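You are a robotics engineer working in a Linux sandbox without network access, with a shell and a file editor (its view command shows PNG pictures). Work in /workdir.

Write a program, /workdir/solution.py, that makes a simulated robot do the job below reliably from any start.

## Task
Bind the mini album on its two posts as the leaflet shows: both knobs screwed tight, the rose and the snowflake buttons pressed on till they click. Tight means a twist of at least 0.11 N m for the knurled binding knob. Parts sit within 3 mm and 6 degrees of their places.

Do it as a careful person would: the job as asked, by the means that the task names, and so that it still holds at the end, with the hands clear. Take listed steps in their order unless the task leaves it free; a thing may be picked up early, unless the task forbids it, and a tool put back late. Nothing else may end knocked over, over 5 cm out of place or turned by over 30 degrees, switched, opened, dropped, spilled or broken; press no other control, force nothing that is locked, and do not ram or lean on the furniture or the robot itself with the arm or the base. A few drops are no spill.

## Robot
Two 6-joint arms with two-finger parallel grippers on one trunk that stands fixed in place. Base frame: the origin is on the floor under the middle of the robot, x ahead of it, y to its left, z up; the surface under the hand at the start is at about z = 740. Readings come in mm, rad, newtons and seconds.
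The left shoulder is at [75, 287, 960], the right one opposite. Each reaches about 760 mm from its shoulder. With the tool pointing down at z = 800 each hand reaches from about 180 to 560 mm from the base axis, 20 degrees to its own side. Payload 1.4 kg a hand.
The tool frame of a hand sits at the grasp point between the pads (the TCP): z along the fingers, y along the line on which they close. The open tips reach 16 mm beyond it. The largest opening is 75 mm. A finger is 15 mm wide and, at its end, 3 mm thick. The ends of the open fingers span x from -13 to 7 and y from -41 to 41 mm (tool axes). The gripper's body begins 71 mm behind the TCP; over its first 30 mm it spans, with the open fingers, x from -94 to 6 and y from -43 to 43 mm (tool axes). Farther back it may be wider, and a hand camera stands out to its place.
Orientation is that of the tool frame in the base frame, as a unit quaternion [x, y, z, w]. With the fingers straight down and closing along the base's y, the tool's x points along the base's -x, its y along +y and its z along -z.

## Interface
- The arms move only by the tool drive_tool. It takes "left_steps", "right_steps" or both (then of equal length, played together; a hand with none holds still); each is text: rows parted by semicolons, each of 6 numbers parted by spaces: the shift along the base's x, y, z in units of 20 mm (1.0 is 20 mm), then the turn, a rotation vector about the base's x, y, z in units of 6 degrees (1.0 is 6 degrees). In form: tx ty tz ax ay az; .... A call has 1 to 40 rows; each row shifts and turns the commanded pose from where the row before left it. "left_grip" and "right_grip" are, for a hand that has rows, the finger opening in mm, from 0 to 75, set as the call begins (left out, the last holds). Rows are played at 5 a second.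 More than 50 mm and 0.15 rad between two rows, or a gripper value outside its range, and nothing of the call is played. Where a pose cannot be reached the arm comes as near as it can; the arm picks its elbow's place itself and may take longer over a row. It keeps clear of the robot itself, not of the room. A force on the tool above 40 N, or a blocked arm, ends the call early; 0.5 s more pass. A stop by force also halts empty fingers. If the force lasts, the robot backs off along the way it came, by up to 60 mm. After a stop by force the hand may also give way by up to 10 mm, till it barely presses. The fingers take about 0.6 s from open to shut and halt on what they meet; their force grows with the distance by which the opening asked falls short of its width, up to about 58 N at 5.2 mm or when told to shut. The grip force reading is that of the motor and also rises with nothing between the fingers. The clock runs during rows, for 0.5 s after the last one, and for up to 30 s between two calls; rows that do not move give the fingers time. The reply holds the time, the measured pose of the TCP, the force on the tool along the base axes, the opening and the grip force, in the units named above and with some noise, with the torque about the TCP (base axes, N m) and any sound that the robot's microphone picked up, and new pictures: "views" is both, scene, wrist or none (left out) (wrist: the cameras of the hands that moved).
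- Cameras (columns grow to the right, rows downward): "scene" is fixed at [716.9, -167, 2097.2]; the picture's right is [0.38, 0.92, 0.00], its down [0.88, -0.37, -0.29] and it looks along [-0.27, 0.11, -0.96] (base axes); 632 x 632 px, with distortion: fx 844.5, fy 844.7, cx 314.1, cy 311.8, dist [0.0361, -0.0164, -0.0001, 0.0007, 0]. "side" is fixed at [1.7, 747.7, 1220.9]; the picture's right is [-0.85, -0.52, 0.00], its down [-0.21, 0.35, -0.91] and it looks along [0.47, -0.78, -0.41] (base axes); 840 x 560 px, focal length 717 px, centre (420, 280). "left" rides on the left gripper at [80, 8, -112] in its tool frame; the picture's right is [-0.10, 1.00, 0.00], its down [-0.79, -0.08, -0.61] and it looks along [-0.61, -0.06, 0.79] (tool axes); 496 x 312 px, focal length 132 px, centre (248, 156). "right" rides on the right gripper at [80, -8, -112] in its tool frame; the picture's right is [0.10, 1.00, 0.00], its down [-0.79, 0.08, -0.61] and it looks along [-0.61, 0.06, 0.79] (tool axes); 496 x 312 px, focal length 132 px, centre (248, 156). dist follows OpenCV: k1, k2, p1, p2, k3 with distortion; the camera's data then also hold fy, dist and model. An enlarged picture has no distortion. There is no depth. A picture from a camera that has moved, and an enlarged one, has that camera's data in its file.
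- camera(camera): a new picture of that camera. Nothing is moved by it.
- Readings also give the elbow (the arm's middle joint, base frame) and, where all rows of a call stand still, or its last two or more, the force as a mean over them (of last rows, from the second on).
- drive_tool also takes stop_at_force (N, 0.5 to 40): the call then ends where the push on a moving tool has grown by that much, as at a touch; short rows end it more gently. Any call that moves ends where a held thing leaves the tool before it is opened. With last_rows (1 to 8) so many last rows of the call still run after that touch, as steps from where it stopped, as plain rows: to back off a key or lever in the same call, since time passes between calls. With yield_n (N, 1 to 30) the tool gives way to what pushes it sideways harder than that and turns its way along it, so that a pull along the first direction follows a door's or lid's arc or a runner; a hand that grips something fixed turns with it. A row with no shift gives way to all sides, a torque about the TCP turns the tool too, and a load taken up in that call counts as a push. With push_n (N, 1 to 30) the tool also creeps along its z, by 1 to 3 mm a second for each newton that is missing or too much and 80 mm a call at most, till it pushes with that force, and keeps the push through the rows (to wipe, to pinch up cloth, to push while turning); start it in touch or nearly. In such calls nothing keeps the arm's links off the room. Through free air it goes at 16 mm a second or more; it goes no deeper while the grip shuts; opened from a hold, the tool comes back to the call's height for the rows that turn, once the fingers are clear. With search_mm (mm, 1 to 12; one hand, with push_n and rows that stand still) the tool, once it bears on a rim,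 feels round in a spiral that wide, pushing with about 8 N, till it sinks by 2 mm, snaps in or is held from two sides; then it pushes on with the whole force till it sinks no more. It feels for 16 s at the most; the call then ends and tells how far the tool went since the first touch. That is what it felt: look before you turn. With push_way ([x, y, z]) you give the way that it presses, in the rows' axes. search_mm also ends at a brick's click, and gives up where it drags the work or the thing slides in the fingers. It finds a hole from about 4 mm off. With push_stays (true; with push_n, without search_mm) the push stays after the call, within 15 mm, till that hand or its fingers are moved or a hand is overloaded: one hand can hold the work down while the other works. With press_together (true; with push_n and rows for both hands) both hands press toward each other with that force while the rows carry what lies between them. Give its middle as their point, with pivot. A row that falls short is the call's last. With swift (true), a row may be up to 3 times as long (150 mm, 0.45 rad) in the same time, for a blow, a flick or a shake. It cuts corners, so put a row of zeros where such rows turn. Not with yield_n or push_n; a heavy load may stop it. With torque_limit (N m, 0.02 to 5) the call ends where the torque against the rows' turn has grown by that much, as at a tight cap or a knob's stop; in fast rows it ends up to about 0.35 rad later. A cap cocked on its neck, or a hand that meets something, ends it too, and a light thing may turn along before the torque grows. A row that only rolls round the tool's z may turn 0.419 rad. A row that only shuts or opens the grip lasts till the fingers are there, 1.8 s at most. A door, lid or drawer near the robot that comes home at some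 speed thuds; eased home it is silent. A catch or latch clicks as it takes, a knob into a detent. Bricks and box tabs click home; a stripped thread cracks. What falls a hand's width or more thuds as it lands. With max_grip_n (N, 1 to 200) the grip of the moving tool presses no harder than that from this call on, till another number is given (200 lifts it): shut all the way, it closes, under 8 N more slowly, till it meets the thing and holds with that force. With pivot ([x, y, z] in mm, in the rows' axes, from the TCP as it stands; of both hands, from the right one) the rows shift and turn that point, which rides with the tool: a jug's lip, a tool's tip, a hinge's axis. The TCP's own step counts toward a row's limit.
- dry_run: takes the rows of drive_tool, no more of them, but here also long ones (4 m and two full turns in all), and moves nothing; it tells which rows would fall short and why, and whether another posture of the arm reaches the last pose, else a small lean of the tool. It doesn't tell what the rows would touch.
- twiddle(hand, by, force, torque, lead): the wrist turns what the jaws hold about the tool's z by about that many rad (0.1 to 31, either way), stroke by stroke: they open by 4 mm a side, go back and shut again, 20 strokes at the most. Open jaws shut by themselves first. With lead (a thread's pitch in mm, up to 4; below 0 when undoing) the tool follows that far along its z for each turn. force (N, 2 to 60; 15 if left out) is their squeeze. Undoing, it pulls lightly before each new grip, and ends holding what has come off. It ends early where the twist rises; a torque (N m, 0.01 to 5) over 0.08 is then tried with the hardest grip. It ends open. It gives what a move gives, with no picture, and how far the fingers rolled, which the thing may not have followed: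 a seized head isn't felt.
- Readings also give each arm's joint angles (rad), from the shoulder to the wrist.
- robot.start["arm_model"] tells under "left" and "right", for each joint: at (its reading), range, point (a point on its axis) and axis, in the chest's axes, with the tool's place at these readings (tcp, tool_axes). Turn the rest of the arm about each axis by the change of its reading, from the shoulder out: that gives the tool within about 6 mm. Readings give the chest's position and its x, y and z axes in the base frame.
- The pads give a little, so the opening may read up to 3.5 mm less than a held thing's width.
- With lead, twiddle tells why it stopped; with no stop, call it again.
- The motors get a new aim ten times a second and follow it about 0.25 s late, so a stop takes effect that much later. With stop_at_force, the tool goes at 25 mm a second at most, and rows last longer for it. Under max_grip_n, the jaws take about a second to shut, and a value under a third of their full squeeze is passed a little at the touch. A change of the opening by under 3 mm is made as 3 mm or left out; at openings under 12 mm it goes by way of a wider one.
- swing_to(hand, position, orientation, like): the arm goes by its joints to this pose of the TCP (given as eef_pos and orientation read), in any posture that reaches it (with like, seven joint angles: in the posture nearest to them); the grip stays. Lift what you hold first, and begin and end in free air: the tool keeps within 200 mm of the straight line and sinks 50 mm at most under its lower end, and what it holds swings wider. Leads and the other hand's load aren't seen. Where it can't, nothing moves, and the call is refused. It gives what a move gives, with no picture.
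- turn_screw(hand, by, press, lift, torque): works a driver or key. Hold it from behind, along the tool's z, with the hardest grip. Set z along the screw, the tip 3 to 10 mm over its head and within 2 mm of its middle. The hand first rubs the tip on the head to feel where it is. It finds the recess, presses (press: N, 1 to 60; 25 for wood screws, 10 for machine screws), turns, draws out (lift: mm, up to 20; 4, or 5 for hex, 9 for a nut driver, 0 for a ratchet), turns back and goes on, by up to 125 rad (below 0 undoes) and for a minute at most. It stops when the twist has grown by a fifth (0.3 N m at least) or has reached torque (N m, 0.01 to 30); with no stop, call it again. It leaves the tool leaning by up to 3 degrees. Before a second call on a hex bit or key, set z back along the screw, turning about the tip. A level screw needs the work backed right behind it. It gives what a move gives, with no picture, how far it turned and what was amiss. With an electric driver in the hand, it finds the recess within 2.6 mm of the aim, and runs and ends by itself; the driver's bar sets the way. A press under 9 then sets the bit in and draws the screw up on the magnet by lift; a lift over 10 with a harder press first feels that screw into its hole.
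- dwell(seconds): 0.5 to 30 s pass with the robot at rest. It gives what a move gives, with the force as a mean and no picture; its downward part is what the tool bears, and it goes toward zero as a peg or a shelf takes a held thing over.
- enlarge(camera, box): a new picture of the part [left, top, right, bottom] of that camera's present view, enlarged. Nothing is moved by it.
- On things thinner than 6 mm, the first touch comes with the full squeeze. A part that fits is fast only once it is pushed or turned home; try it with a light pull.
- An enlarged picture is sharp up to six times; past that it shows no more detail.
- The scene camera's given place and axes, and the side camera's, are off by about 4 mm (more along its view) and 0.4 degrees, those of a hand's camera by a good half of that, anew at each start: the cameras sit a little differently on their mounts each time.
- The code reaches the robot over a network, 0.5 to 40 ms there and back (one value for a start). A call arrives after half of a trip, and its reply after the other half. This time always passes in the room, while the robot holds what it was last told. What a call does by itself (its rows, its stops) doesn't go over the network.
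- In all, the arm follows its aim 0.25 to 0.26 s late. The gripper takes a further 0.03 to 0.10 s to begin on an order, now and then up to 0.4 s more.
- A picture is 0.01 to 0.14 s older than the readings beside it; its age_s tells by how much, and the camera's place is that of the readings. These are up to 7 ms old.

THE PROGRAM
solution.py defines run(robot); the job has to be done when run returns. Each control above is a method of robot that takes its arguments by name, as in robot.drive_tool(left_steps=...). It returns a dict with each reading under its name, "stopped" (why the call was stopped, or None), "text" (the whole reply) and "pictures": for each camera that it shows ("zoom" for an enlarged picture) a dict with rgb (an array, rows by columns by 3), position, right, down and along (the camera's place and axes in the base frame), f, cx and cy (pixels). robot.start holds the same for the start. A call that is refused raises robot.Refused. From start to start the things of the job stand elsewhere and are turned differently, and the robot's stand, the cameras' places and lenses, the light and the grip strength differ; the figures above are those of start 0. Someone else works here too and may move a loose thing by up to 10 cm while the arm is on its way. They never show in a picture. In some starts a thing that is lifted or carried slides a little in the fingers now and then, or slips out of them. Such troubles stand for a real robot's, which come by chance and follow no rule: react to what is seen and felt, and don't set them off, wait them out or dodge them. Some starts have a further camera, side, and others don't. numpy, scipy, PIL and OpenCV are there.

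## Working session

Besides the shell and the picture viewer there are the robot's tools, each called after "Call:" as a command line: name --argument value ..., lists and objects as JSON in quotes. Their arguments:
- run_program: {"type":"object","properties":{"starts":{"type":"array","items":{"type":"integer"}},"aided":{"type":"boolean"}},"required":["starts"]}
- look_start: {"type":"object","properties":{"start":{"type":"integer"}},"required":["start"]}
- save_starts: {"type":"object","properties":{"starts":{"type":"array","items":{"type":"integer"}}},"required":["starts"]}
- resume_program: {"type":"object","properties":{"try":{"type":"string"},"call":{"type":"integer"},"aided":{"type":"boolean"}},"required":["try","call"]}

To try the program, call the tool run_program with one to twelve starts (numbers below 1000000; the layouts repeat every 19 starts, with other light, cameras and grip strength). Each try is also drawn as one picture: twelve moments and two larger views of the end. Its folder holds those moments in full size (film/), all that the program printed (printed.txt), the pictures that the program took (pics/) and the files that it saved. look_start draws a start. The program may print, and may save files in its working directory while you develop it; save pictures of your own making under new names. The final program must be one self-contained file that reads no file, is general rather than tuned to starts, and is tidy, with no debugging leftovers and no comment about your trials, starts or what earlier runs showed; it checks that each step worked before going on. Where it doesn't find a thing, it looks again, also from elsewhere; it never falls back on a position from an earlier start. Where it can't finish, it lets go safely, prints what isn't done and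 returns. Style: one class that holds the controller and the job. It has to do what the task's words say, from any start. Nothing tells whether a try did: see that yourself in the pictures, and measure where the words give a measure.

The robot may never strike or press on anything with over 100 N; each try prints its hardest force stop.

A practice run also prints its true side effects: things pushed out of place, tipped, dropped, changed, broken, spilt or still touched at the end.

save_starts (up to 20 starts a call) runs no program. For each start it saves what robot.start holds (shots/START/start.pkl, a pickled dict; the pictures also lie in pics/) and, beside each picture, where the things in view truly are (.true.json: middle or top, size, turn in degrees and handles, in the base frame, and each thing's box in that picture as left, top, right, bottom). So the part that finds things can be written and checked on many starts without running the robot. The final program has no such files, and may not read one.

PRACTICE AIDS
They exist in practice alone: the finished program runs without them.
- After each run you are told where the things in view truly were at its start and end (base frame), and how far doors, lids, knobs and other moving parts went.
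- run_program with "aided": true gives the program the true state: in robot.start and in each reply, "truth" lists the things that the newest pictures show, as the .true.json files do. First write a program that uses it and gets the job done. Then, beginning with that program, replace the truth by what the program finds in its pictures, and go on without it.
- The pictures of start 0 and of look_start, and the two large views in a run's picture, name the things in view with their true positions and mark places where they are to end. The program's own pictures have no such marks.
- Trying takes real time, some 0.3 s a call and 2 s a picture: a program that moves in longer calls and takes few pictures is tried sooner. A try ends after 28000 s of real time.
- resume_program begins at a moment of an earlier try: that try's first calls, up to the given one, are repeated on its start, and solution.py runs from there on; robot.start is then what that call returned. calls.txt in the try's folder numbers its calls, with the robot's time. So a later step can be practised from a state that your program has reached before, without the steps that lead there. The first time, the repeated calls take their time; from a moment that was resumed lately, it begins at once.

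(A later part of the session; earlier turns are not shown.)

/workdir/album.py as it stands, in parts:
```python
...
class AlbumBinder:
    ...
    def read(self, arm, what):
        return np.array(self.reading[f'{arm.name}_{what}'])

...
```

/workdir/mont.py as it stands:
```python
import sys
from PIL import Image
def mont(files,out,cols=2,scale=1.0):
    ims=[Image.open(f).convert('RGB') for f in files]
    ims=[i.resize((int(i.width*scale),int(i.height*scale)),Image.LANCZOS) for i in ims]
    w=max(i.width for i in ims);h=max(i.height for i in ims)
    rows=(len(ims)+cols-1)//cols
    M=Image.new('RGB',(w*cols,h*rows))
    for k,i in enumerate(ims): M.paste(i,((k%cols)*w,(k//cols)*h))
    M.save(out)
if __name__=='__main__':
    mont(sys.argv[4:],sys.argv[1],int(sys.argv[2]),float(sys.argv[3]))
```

```bash
cd /workdir
sed -n 290,322p src/e_sheets.py; cat tmp/ed.py; sed -n 215,235p runs/037_start86/calls.txt 2>/dev/null | cut -c1-150; ls runs/037_start86; ls runs/037_start76 | grep -v jpg
```

```text
        self.unload(arm)
        self.hold_still(arm, 2, grip=self.read(arm, 'width') + 11)
        arm.held = arm.part = None
        self.glide(arm, raised(here, rise), speed=100, free=False)

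    def press_down(self, arm, thickness):
        """Pushes the top sheet down the posts with the shut fingertips, as it may hang where the thread ends."""
        middle, tip = self.jig @ frame((23, 0, 0)), frame(FINGER_CORNER)
        lean = self.lean_for(arm, middle, .4, (self.stack, 55), 1.1)[:3, :3]
        passed = (self.stack + LEDGE) / 2 + thickness - 1

        def over(height, shift=(0, 0)):
            return middle @ frame((*shift, height), lean) @ inv(tip)

        def height():
            return (self.tool(arm) @ tip - middle)[2, 3]

        self.glide(arm, over(54), speed=100, grip=0)
        for shift in np.array([(-3, 0), (0, 3), (0, -3), (2, 0)] * 3):
            self.settle(arm, over(50))
            for drag in (shift, -shift / 2):
                self.glide(arm, over(LEDGE + thickness - 8, drag), speed=40, free=False)
                self.trace('tamp', arm, dict(offset=(self.tool(arm) @ tip - middle)[:3, 3]))
                if height() < LEDGE + thickness - 4.5:
                    self.glide(arm, over(self.stack + thickness - 3), speed=60, free=False)
                    self.trace('tamped', arm, dict(z=height() - self.stack - thickness))
                if height() < passed:
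                    self.glide(arm, over(60), speed=100, free=False)
                    return True
        self.glide(arm, over(60), speed=100, free=False)
        return thickness + self.stack > LEDGE - 2

    def bind_sheet(self, kind):
def sub(f,a,b,n=1):
    p='/workdir/src/'+f; s=open(p).read()
    assert s.count(a)==n,(f,s.count(a),a[:60]); open(p,'w').write(s.replace(a,b))
def func(f,name,new):
    """replace a whole def (method or function) by name"""
    import re
    p='/workdir/src/'+f; s=open(p).read()
    m=re.search(r'^( *)def '+name+r'\(.*?(?=^\1(?:def |@|# -----|class )|^(?:def |class |# -----)|\Z)',s,re.S|re.M)
    assert m,name
    tail=m[0][len(m[0].rstrip('\n')):]
    open(p,'w').write(s[:m.start()]+new.strip('\n')+tail+s[m.end():])
215 368.5 s drive_tool
216 370.3 s drive_tool
217 371.9 s drive_tool
218 373.8 s drive_tool
219 375.6 s drive_tool
220 377.4 s drive_tool
221 379.5 s drive_tool
222 381.3 s drive_tool
223 383.1 s drive_tool
224 384.7 s drive_tool
225 386.7 s drive_tool
226 388.4 s drive_tool
227 390.2 s drive_tool
228 392.2 s drive_tool
229 393.9 s drive_tool
230 395.8 s drive_tool
231 397.9 s drive_tool
232 399.7 s drive_tool
233 401.5 s drive_tool
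234 403.0 s drive_tool
235 404.6 s drive_tool
calls.txt
d001_view.jpg
d002_fingers.jpg
d003_jig.jpg
d004_jig.jpg
d005_jig.jpg
d006_jig.jpg
d007_jig.jpg
d008_fingers.jpg
d009_jig.jpg
d010_jig.jpg
d011_jig.jpg
d012_jig.jpg
d013_jig.jpg
d014_view.jpg
d015_view.jpg
d016_view.jpg
d017_view.jpg
d018_view.jpg
d019_purple.jpg
d020_purple.jpg
d021_held.jpg
d022_held.jpg
d023_jig.jpg
d024_held.jpg
d025_jig.jpg
d026_held.jpg
d027_jig.jpg
d028_spacer.jpg
d029_spacer.jpg
d030_held.jpg
d031_held.jpg
d032_jig.jpg
d033_teal.jpg
d034_teal.jpg
d035_held.jpg
d036_held.jpg
d037_jig.jpg
d038_spacer.jpg
d039_spacer.jpg
d040_held.jpg
d041_held.jpg
d042_jig.jpg
film
film.png
log.pkl
log.txt
pics
printed.txt
solution.py
state00.pkl
state01.pkl
state02.pkl
state03.pkl
calls.txt
film
film.png
log.pkl
log.txt
pics
printed.txt
solution.py
state00.pkl
state01.pkl
state02.pkl
state03.pkl
state04.pkl
state05.pkl
state06.pkl
state07.pkl
state08.pkl
state09.pkl
state10.pkl
state11.pkl
state12.pkl
state13.pkl
state14.pkl
state15.pkl
```

```bash
cd /workdir; sed -n '/===== knob/,$p' runs/037_start88/log.txt | cut -c1-170 | head -120
```

```text
===== knob t=684 wall=1433 cpu=95 calls=389 20:53
   plan leans=[25.  0.] cost=0.26 relay=0
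[78] knob right 1.00 19 [ 1.01 -6.82  0.53 -0.    0.    0.  ]
[79] knob right 1.00 14 [ 0.21  0.82  0.63 -0.    0.    0.  ]
   touch miss=[-1.37  0.14  1.05  0.12 -0.03  0.1 ]
[80] knob right 1.00 14 [-0.69 -0.21  0.03  0.   -0.    0.  ]
   at miss=[ 0.67 -0.4  -0.    0.    0.    0.  ]
   shut w=17.0
[81] carried right 1.00 12 [-2.53 -0.07  0.   -0.   -0.   -0.  ]
[82] jig right 1.00 38 [ 0.78 -0.83 -0.54 -0.95  1.01 -0.28]
[83] carried right 0.88 9 [-0.07  0.06  0.   -0.   -0.   -0.  ]
[84] cover right 0.90 65 [-0.3   0.93 -0.41 -0.02  0.02 -0.14]
   aim miss=[ 2.96  4.51 -0.    0.54 -0.68 -0.01] above=3.95 off=[ 1.25 -0.92  9.27  5.37  3.07  0.47] moving=[0 0 0 1 1 0]
   aim miss=[ 0.32  1.09 -0.   -0.26 -0.2  -0.12] above=5.87 off=[ 0.12 -1.02  7.97  4.25 -2.87  0.86] moving=[0 0 0 1 1 0]
   aim miss=[ 0.93 -0.04 -0.   -0.54 -0.41 -0.24] above=6.64 off=[ 0.22 -0.17  7.04 -0.64 -2.84  0.02] moving=[0 0 0 1 1 0]
   aim miss=[ 0.13 -0.72 -0.   -0.64 -0.23 -0.24] above=7.08 off=[0.4  0.08 5.63 8.34 1.53 0.05] moving=[0 0 0 1 1 0]
   aim miss=[ 1.19  1.07 -0.   -0.15 -0.43 -0.13] above=6.68 off=[-0.   -0.13  7.94 -0.   -2.29 -0.05] moving=[0 0 0 1 0 0]
   dip miss=[ 0.54  0.16 -0.   -0.4  -0.25 -0.18] at=[-0.45 -0.46] z=-1.28
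[85] carried right 1.00 9 [-0.53 -0.09  0.   -0.   -0.01  0.  ]
[86] cover right 0.47 35 [-0.56 -0.5   0.15  0.02  0.   -0.48]
   aim miss=[ 1.62  1.55  0.    0.3  -0.31  0.02] above=-0.12 off=[-1.39  1.72  9.65  6.44 -0.58  0.3 ] moving=[0 1 0 1 0 0]
   aim miss=[ 2.2   1.72 -0.    0.25 -0.3   0.01] above=3.04 off=[-0.43 -0.76  9.47 10.05 -1.49 -0.26] moving=[0 0 0 1 0 0]
   aim miss=[ 1.77  1.42 -0.    0.14 -0.25 -0.  ] above=3.61 off=[0.09 0.18 9.42 6.46 0.3  0.  ] moving=[0 0 0 1 0 0]
   aim miss=[ 1.15  0.92 -0.    0.04 -0.11 -0.  ] above=3.75 off=[ 0.2  -0.48 10.61 -3.93 -1.33  0.81] moving=[0 0 0 1 0 0]
   dip miss=[-0.26 -0.65 -0.   -0.32  0.22 -0.  ] at=[0.6  0.44] z=1.4
[87] carried right 0.75 8 [ 1.52  0.06 -0.   -0.   -0.    0.  ]
[88] cover right 0.40 32 [ 0.46  1.06  0.06 -0.   -0.   -0.24]
   aim miss=[ 2.57  1.47 -0.    0.78 -1.02 -0.03] above=3.68 off=[  0.57   2.     9.57  -6.67 -11.3    1.7 ] moving=[0 0 0 1 1 0]
   aim miss=[ 3.02 -0.66 -0.    0.02 -0.84 -0.2 ] above=0.73 off=[ 2.48  5.17  7.86  0.   -3.94  2.29] moving=[0 1 0 1 1 0]
   aim miss=[ 1.84  0.73 -0.    0.21 -0.39  0.14] above=0.91 off=[-0.35  1.57 15.58 -5.33 -2.99  3.19] moving=[0 1 0 1 1 0]
   aim miss=[ 2.    0.98 -0.   -0.06 -0.15  0.33] above=1.27 off=[-0.12  5.86  8.71 15.92  1.03  1.49] moving=[0 1 0 1 1 0]
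   aim miss=[ 1.49  1.47 -0.    0.17 -0.19  0.51] above=3.99 off=[-0.54 -0.45 10.01 11.63 -3.59  1.45] moving=[0 0 0 1 0 0]
   aim miss=[ 2.32  1.88 -0.    0.16 -0.4   0.51] above=3.68 off=[ 1.73  0.26 10.45  7.96 -0.04  1.99] moving=[0 0 0 1 0 0]
   aim miss=[ 1.44  1.3  -0.    0.   -0.23  0.55] above=3.74 off=[ 0.97  0.15  4.79 17.31  0.19  1.46] moving=[0 0 0 1 0 0]
   aim miss=[ 2.28  1.42 -0.    0.22 -0.45  0.47] above=4.77 off=[-0.15 -0.23  5.66  5.9   0.05  0.8 ] moving=[0 0 0 1 1 0]
   aim miss=[ 1.13  1.09 -0.    0.15 -0.18  0.49] above=4.99 off=[-0.6   0.99  7.52 10.08 -2.85  2.02] moving=[0 0 0 1 0 0]
   dip miss=[ 2.12  1.75 -0.    0.17 -0.42  0.54] at=[-1.62 -0.81] z=0.4
[89] carried right 0.66 8 [ 0.37  0.06 -0.    0.   -0.    0.  ]
[90] cover right 0.46 37 [-0.31 -1.11  0.02  0.    0.   -0.19]
   aim miss=[ 3.99  1.96 -0.    0.55 -0.96  0.23] above=3.12 off=[ 1.83  0.03  2.08  8.7  -4.01  2.06] moving=[0 0 0 1 1 0]
   aim miss=[ 2.34  1.08 -0.    0.3  -0.59  0.37] above=3.13 off=[ 2.36 -0.23  3.49  0.54  3.64  2.09] moving=[0 0 0 1 1 0]
   aim miss=[ 0.2   1.19 -0.    0.28 -0.04  0.65] above=2.9 off=[-0.11  7.66  1.95 11.61 -0.78  2.92] moving=[0 1 0 1 1 0]
   aim miss=[ 2.15  1.62 -0.    0.3  -0.51  0.58] above=1.4 off=[ 0.21  7.22  1.82  6.85 -2.25  3.32] moving=[0 1 0 1 0 0]
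   aim miss=[ 1.55  0.57 -0.    0.08 -0.39  0.55] above=1.96 off=[-0.    4.97  1.98  5.47 -3.33  2.91] moving=[0 1 0 1 1 0]
   aim miss=[ 1.38  0.38 -0.    0.04 -0.35  0.52] above=3.08 off=[-0.17  0.09  1.53  5.45 -3.2   2.82] moving=[0 0 0 1 1 0]
   aim miss=[ 1.21  0.36 -0.    0.03 -0.33  0.52] above=3.18 off=[ 0.68 -0.53  2.98 -2.37 -2.71  2.83] moving=[0 0 0 1 1 0]
   dip miss=[ 0.39 -0.78 -0.   -0.19 -0.08  0.48] at=[0.08 1.12] z=-0.67
[91] carried right 0.64 7 [ 0.04  0.02 -0.   -0.   -0.    0.  ]
[92] cover right 0.45 37 [-0.61 -1.02  0.03  0.01 -0.   -1.11]
   aim miss=[ 1.57 -0.07 -0.    0.44 -0.7   0.21] above=1.09 off=[ 2.21  0.05  0.18 10.38 -3.3   2.77] moving=[0 1 0 1 1 0]
   aim miss=[ 2.59  1.45 -0.    0.7  -0.9   0.41] above=4.34 off=[ 0.65 -0.03  2.75  2.51 -4.98  1.45] moving=[0 0 0 1 1 0]
   aim miss=[ 1.76 -0.23 -0.    0.32 -0.65  0.37] above=4.2 off=[ 1.55 -0.1   2.2   3.25  1.71  3.36] moving=[0 0 0 1 1 0]
   aim miss=[ 0.74  1.09 -0.    0.61 -0.34  0.68] above=3.71 off=[ 0.94 -0.08  1.48  7.12 -2.25  3.25] moving=[0 0 0 1 1 0]
   aim miss=[ 2.12  0.59 -0.    0.51 -0.57  0.52] above=3.19 off=[ 1.13 -0.1   2.74  2.85  1.68  3.16] moving=[0 0 0 1 1 0]
   aim miss=[ 0.75  1.15 -0.    0.63 -0.18  0.68] above=2.79 off=[0.99 5.12 4.27 4.87 2.46 3.45] moving=[0 1 0 1 1 0]
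   aim miss=[ 1.59  1.44 -0.    0.67 -0.21  0.66] above=1.82 off=[ 2.18  6.57  5.3  -2.68 -0.26  4.25] moving=[0 1 0 1 0 0]
   aim miss=[ 1.08 -0.28 -0.    0.21  0.02  0.58] above=1.27 off=[0.8  7.18 3.35 5.66 0.71 3.74] moving=[0 1 0 1 1 0]
   aim miss=[ 1.06  0.93 -0.    0.54  0.1   0.68] above=1.89 off=[ 0.71  4.51  3.3   4.05 -4.37  1.67] moving=[0 1 0 1 0 0]
   dip miss=[ 1.74 -0.63 -0.    0.13 -0.12  0.36] at=[-0.89  1.27] z=-0.58
[93] carried right 0.66 9 [ 0.   -0.01 -0.    0.   -0.    0.  ]
[94] cover right 0.44 37 [-0.59 -0.51 -0.05  0.02 -0.    0.43]
   aim miss=[ 1.84  0.07 -0.    0.35 -0.63  0.06] above=1.19 off=[4.04 3.02 5.   2.71 1.88 3.53] moving=[0 1 0 1 1 0]
   aim miss=[ 1.01  1.54 -0.    0.57 -0.36  0.43] above=2.59 off=[ 1.24  5.26  2.61  6.48 -1.35  2.37] moving=[0 1 0 1 1 0]
   aim miss=[ 1.79  1.17 -0.    0.36 -0.53  0.45] above=2.16 off=[ 0.9   4.67  2.03  2.28 -3.1   1.33] moving=[0 1 0 1 0 0]
   aim miss=[ 1.5  -0.21 -0.    0.08 -0.39  0.35] above=2.88 off=[ 1.03  3.13  8.64 -1.44 -5.62  3.86] moving=[0 1 0 1 1 0]
   aim miss=[ 2.37 -0.13 -0.   -0.   -0.34  0.44] above=1.89 off=[ 2.7   4.88  8.03  5.93 -0.02  5.32] moving=[0 1 0 1 1 0]
   aim miss=[ 2.01  0.32 -0.    0.29 -0.03  0.62] above=2.66 off=[ 2.94  2.56  6.04  8.56 -1.3   6.99] moving=[0 1 0 1 1 0]
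   aim miss=[ 1.45  0.64 -0.    0.44  0.09  0.8 ] above=4.69 off=[ 2.86  0.61  4.85 10.58 -0.76  6.81] moving=[0 0 0 1 1 0]
   aim miss=[ 1.73  1.32 -0.    0.62  0.01  0.84] above=4.47 off=[3.16 0.44 4.76 4.51 3.1  7.54] moving=[0 0 0 1 0 0]
   aim miss=[ 1.5  -0.2  -0.    0.26  0.03  0.75] above=4.6 off=[ 3.17  0.06  4.68 -0.84  1.14  7.56] moving=[0 0 0 1 1 0]
   dip miss=[-0.29  0.02 -0.    0.38  0.48  0.92] at=[-1.49 -0.28] z=-0.07
[95] carried right 0.67 7 [ 0.03  0.02 -0.    0.   -0.    0.  ]
[96] cover right 0.41 35 [-0.22 -0.27  0.08 -0.01 -0.    1.43]
   aim miss=[ 4.62 -0.63 -0.    0.64 -1.2  -0.04] above=4.63 off=[ 4.51 -0.2   4.75 -4.28 -1.66  7.06] moving=[0 0 0 1 1 0]
   aim miss=[ 1.1   0.63 -0.    0.77 -0.21  0.72] above=3.09 off=[ 3.43 -0.16  2.12  2.    6.76  5.97] moving=[0 0 0 1 0 0]
   aim miss=[ 1.21  0.06 -0.    0.64 -0.16  0.71] above=2.74 off=[ 2.42  5.47 -1.16  9.87 -2.46  6.62] moving=[0 1 0 1 1 0]
   aim miss=[ 1.92  0.86 -0.    0.86 -0.32  0.77] above=2.77 off=[3.89 3.3  3.44 2.53 3.64 6.65] moving=[0 1 0 1 1 0]
   aim miss=[ 0.74  1.29 -0.    0.98  0.09  0.92] above=3.15 off=[ 4.07 -0.42  3.94  2.05  1.89  6.94] moving=[0 0 0 1 1 0]
   aim miss=[ 0.93  1.09 -0.    0.86  0.13  0.9 ] above=2.43 off=[4.59 0.36 9.91 1.86 2.82 6.14] moving=[0 1 0 1 0 0]
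   aim miss=[ 3.33  0.39 -0.    0.49 -0.2   0.59] above=2.67 off=[5.33 4.32 7.91 6.77 2.14 6.96] moving=[0 1 0 1 1 0]
   aim miss=[ 1.38  1.12 -0.    0.8   0.39  0.88] above=3.09 off=[ 5.6  -0.22  7.74  3.1   4.86  8.02] moving=[0 0 0 1 0 0]
   aim miss=[ 1.85 -1.16 -0.    0.22  0.21  0.67] above=3.54 off=[ 5.73  0.33  8.1   5.76 -3.95  8.56] moving=[0 0 0 1 1 0]
   dip miss=[ 1.61  0.28 -0.    0.6   0.33  0.87] at=[-1.72  0.49] z=0.68
[97] carried right 0.64 8 [ 0.72  0.05 -0.   -0.   -0.    0.  ]
[98] cover right 0.41 37 [-1.64 -0.23  0.02 -0.    0.    1.76]
   aim miss=[ 5.56 -1.   -0.    0.73 -0.87  0.25] above=2.54 off=[ 6.39  5.19  4.25  2.6  -0.71 10.83] moving=[0 1 0 1 1 0]
   aim miss=[ 1.18  1.03 -0.    1.18  0.24  1.13] above=1.99 off=[ 4.58  5.53  1.68 -3.01  2.96  7.13] moving=[0 1 0 1 0 0]
   aim miss=[ 1.83 -2.66 -0.    0.25  0.03  0.53] above=2.89 off=[ 3.68  5.77  4.75  1.44 -5.69  7.65] moving=[0 1 0 1 1 0]
   aim miss=[ 1.51  0.48 -0.    0.86  0.24  0.89] above=1.55 off=[ 6.07 -3.25 10.61  4.37  0.6  10.49] moving=[0 1 0 1 1 0]
   aim miss=[ 2.62  2.31 -0.    1.06  0.23  1.12] above=4.15 off=[ 5.54 -0.23 10.28  1.21  3.05  9.2 ] moving=[0 0 0 1 0 0]
   aim miss=[ 1.73 -1.74 -0.    0.01  0.25  0.71] above=5.28 off=[ 4.73  0.07 10.14 -7.62 -1.63  8.86] moving=[0 0 0 0 1 0]
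   aim miss=[ 1.82  1.7  -0.    0.8   0.27  1.03] above=4.63 off=[ 6.32  0.79  6.98 11.48  4.59  8.87] moving=[0 0 0 1 0 0]
   aim miss=[ 3.12 -0.71 -0.    0.38 -0.04  0.69] above=5.08 off=[ 4.88 -0.37  6.25  8.13 -2.06  8.78] moving=[0 0 0 1 1 0]
   aim miss=[ 1.62  0.72 -0.    0.83  0.38  0.96] above=5.51 off=[ 6.51  0.04  5.95  7.54 -0.68  8.41] moving=[0 0 0 1 1 0]
   dip miss=[ 1.34  1.01 -0.    0.92  0.45  0.99] at=[-2.03 -0.1 ] z=-0.03
[99] carried right 0.62 7 [ 0.02 -0.   -0.   -0.   -0.    0.  ]
[100] cover right 0.41 35 [-0.4   0.07  0.01 -0.   -0.    2.13]
   aim miss=[ 6.16 -1.74 -0.    0.59 -0.97  0.08] above=3.98 off=[ 5.92 -0.04  2.23 11.65 -0.58  7.52] moving=[0 0 0 1 1 0]
   aim miss=[ 2.43  2.11 -0.    1.56  0.03  0.96] above=3.63 off=[ 6.23 -0.23  3.08  4.68  3.4   7.11] moving=[0 0 0 1 0 0]
   aim miss=[ 3.63 -1.56 -0.    0.57 -0.29  0.47] above=3.41 off=[ 6.46  0.52  1.5   5.52 -4.27  9.27] moving=[0 0 0 1 1 0]
   aim miss=[ 1.89  0.29 -0.    1.08  0.23  0.92] above=2.86 off=[ 6.9   6.08  0.32  3.74 -1.72 12.08] moving=[0 1 0 1 1 0]
   aim miss=[ 1.15  0.08 -0.    1.07  0.43  1.13] above=2.43 off=[ 7.26  6.6  -0.07  1.44 -2.88 10.22] moving=[0 1 0 1 1 0]
   dip miss=[ 0.65 -0.29 -0.    1.04  0.58  1.04] at=[-1.04  0.3 ] z=-3.13
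   stroke turns=0.16 angle=-120.06 w=17.0 stop=0 at=[ 1.97 -1.01  0.88]
   stroke turns=0.5 angle=-119.45 w=17.3 stop=0 at=[ 0.76 -0.25  0.85]
   stroke turns=0.83 angle=-119.84 w=17.0 stop=0 at=[ 0.74 -0.52  0.71]
   stroke turns=1.16 angle=-119.68 w=17.0 stop=0 at=[ 0.15 -0.41  0.18]
   stroke turns=1.49 angle=-120.16 w=17.3 stop=0 at=[ 0.37 -0.26  0.61]
   stroke turns=1.83 angle=-120.03 w=17.0 stop=0 at=[-0.09 -0.18 -0.4 ]
   stroke turns=2.16 angle=-120.01 w=17.1 stop=0 at=[ 0.03 -0.26 -0.84]
   stroke turns=2.49 angle=-119.97 w=17.3 stop=0 at=[ 0.1  -0.43 -1.44]
   stroke turns=2.83 angle=-120.03 w=16.8 stop=0 at=[ 0.54 -0.59 -1.23]
   stroke turns=3.16 angle=-120.17 w=17.3 stop=0 at=[ 0.27 -0.43 -2.72]
   stroke turns=3.5 angle=-120.02 w=17.0 stop=0 at=[-0.39 -0.56 -2.65]
   stroke turns=3.83 angle=-119.68 w=17.0 stop=0 at=[-1.05 -0.05 -3.53]
   stroke turns=4.16 angle=-119.9 w=17.3 stop=0 at=[-0.28 -0.17 -3.54]
   stroke turns=4.49 angle=-119.94 w=17.0 stop=0 at=[-0.2  -0.52 -3.79]
   stroke turns=4.83 angle=-120.15 w=17.0 stop=0 at=[ 0.81 -0.88 -3.61]
   stroke turns=5.16 angle=-119.68 w=17.3 stop=0 at=[ 0.5  -0.74 -3.56]
   stroke turns=5.49 angle=-119.94 w=16.3 stop=0 at=[ 0.36 -0.75 -3.46]
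```

```bash
cd /workdir; python mont.py tmp/m.png 3 1 runs/037_start88/d08[2-8]_*.jpg runs/037_start88/d09[9]_*.jpg runs/037_start88/d100_*.jpg; sed -n '/===== knob/,$p' runs/037_start88/log.txt | cut -c1-170 | tail -12
```

```text
                     ~~~~~~~~~~^^^^^^^^^^^^^^^^^^^^^^^^^^^^^^^^^^^^^^^^^^^^^^^^^
  File "/workdir/album.py", line 1403, in sweep
    stopped = self.follow(arm, poses, wait=True, free=not press, **options)
  File "/workdir/album.py", line 740, in follow
    stopped = self.send(arm, commands + commands[-1:], grip, **options)
  File "/workdir/album.py", line 694, in send
    reply = self.note(self.robot.drive_tool(**options))
  File "/workdir/devbase.py", line 39, in note
    if time.time()-s.t0>4300 or reply["t"]>2500: raise RuntimeError('dev cap')
                                                 ^^^^^^^^^^^^^^^^^^^^^^^^^^^^^
RuntimeError: dev cap
```

View /workdir/tmp/m.png

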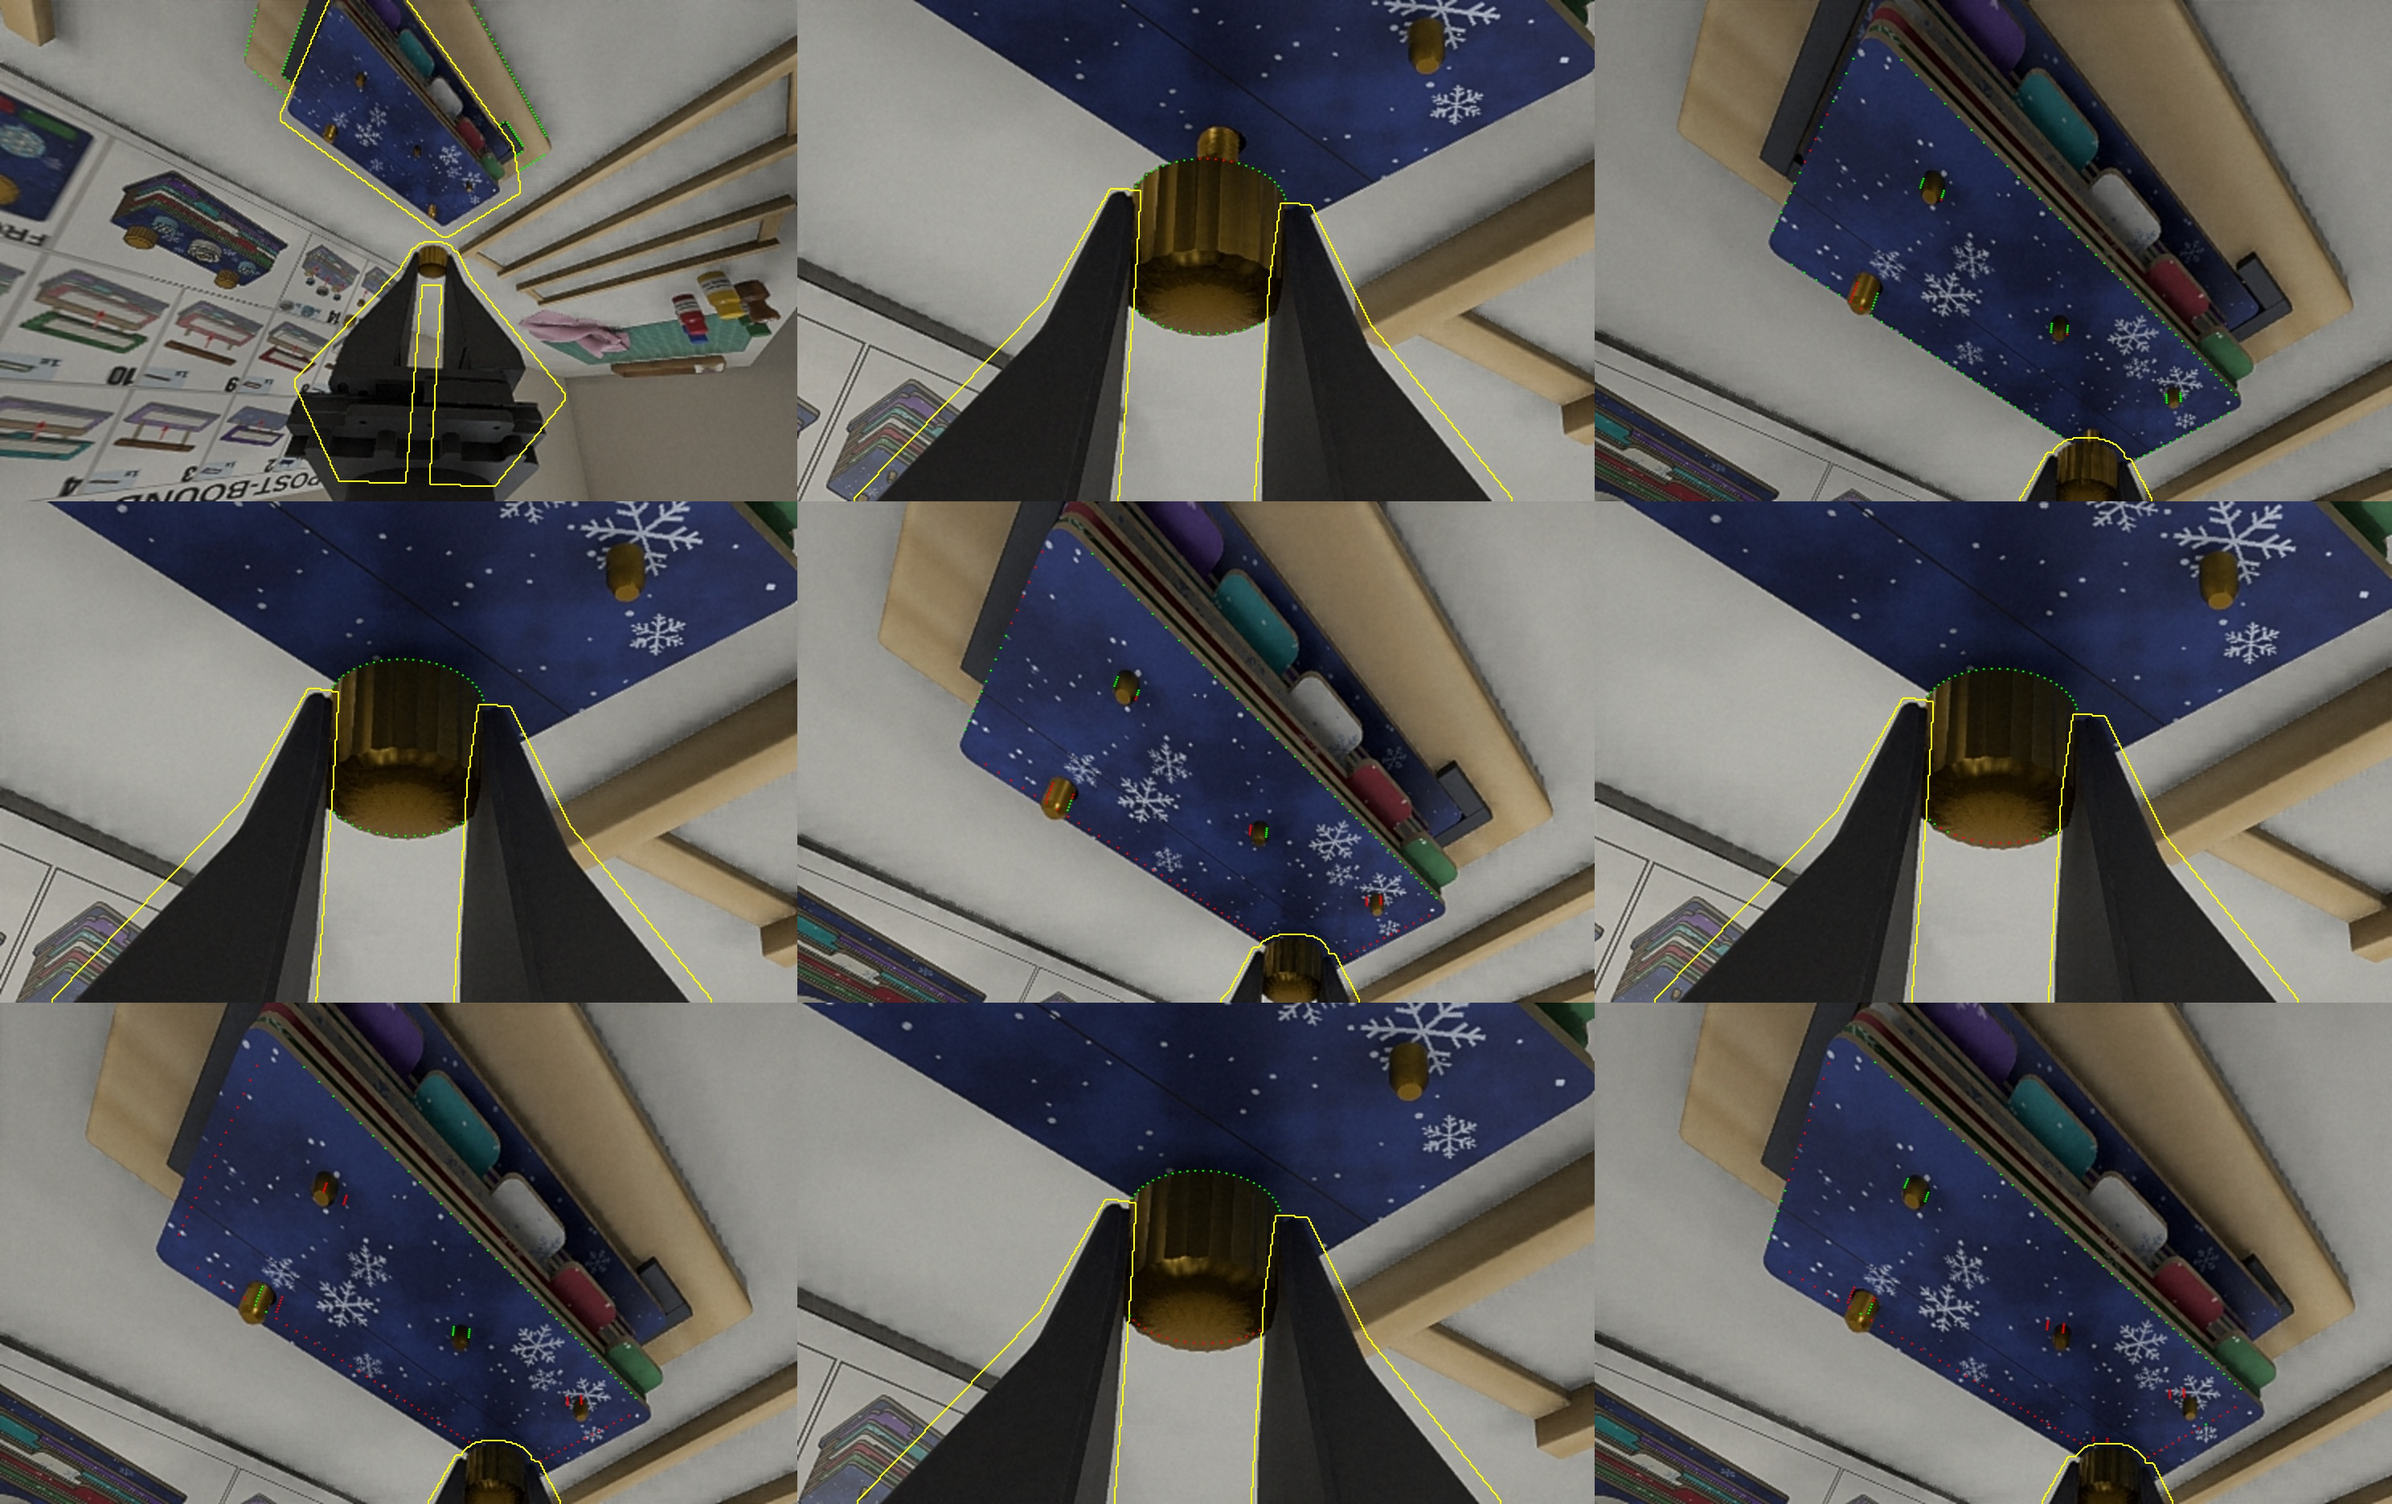

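```bash
cd /workdir; cat > tmp/rd2.py <<'E'
import sys,glob,re
for run in sys.argv[1:]:
  for f in sorted(glob.glob(f'runs/{run}_start*/log.txt')):
    txt=open(f).read(); out=[]
    for sec in txt.split('===== ')[1:]:
        k=sec.split()[0]
        if k not in('knob','rose','button'): continue
        for att in sec.split('shut w')[1:]:
            c=re.findall(r'carried \w+ (\S+) \d+ \[\s*(\S+)',att); z=re.findall(r'dip .* z=(\S+)',att); cv=re.findall(r'cover \w+ (\S+) ',att)
            if z: out.append('%s c%s z=%s%s'%(k[0],c[0][1][:4],'/'.join('%.1f'%float(v) for v in z[:6]),' LOW' if min(map(float,cv))<.6 else ''))
    print(f.split('/')[1][-7:],' | '.join(out))
E
python tmp/rd2.py 031 037; python mont.py tmp/m.png 2 1 runs/037_start88/d0{79,80,81}_*.jpg
```

```text
start58 
start59 
start61 k c-1.4 z=-3.8 | k c-2.8 z=-0.8/-4.0 | r c-1.2 z=0.3/-3.1 | b c0.12 z=-3.2 | b c0.47 z=-4.0
start62 k c0.35 z=-3.6 | k c-0.5 z=-3.6 | r c-0.6 z=-3.1 | b c0.11 z=-3.3 | b c-0.4 z=0.6/0.1/-3.2
start66 k c0.83 z=-3.6 | r c-0.1 z=-3.0 | b c-1.6 z=0.1/0.6/-3.4 | b c0.01 z=0.0/0.5/-3.6
start68 k c-0. z=-3.6 | k c0.47 z=-4.5 | r c-0.2 z=-3.8 | b c0.81 z=-3.7 | b c-0.3 z=-3.6
start69 k c0.62 z=-3.2 | b c0.14 z=-3.1
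start70 k c0.35 z=-1.0/-3.9 | k c-0.4 z=-3.6
start72 k c0.06 z=-3.6 | k c0.5 z=-3.2 | r c-0.3 z=0.5/-3.9 | b c-0.0 z=-3.1 | b c0.06 z=-3.6
start73 k c-0.1 z=-3.3 | k c0.22 z=-3.5 | r c-0.4 z=-3.0 | b c0.88 z=0.4/0.2/-3.5
start74 k c-0.5 z=-4.0 | k c0.24 z=-3.8 | r c-0.2 z=-3.0 | b c-1.1 z=-3.5 | b c-0.2 z=-0.1/0.6/-3.0
start75 k c-1.2 z=-3.4 | k c1.3 z=-4.0 | r c0.93 z=-2.3 | b c0.31 z=0.2/-3.3 | b c-2.0 z=-3.0
tart112 k c-0.4 z=-3.9 | k c-6.3 z=1.2/-0.2/-4.0 | r c0.32 z=-3.3 | b c0.42 z=-4.3 | b c0.77 z=-3.5
tart123 k c0.58 z=-4.1 | k c-0.5 z=-3.8 | r c-0.1 z=-3.2 | b c0.32 z=0.5/-3.5 | b c-1.0 z=-0.1/0.3/0.4/-0.1/0.3/-0.0 | b c-0.0 z=-1.6/-2.7
tart126 k c0.01 z=-3.4 | k c0.74 z=0.6/-0.1/-3.4
tart137 k c-0.9 z=-0.7/-4.1 | k c0.89 z=-4.3 | r c-1.5 z=-4.0 | b c0.32 z=-3.7 | b c0.17 z=-3.6
start76 k c0.19 z=-0.9/-3.6 | k c0.44 z=-1.0/-1.8/-3.1 | r c-0.1 z=-3.1 | b c0.15 z=-3.4 | b c-2.3 z=0.5/-2.7
start77 k c0.42 z=-3.3 | k c-0.5 z=-3.3 | r c0.12 z=-3.4 | b c0.08 z=-3.1 | b c-0.1 z=-3.5
start78 k c0.18 z=-3.5 | k c0.29 z=-3.5 | r c-0.0 z=-0.2/-2.9 | b c0.55 z=-2.8 | b c-0.1 z=1.1/-3.1
start83 k c0.12 z=-3.4 | k c0.87 z=-3.8 | r c-1.6 z=-3.1
start86 
start88 k c-2.5 z=-1.3/1.4/0.4/-0.7/-0.6/-0.1 LOW
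start89 k c0.21 z=-3.1
start90 k c-0.8 z=-4.1 | k c0.44 z=-2.6 | r c0.56 z=0.3/0.3/-3.2 | b c-4.6 z=-2.9 | b c0.18 z=-3.9
```

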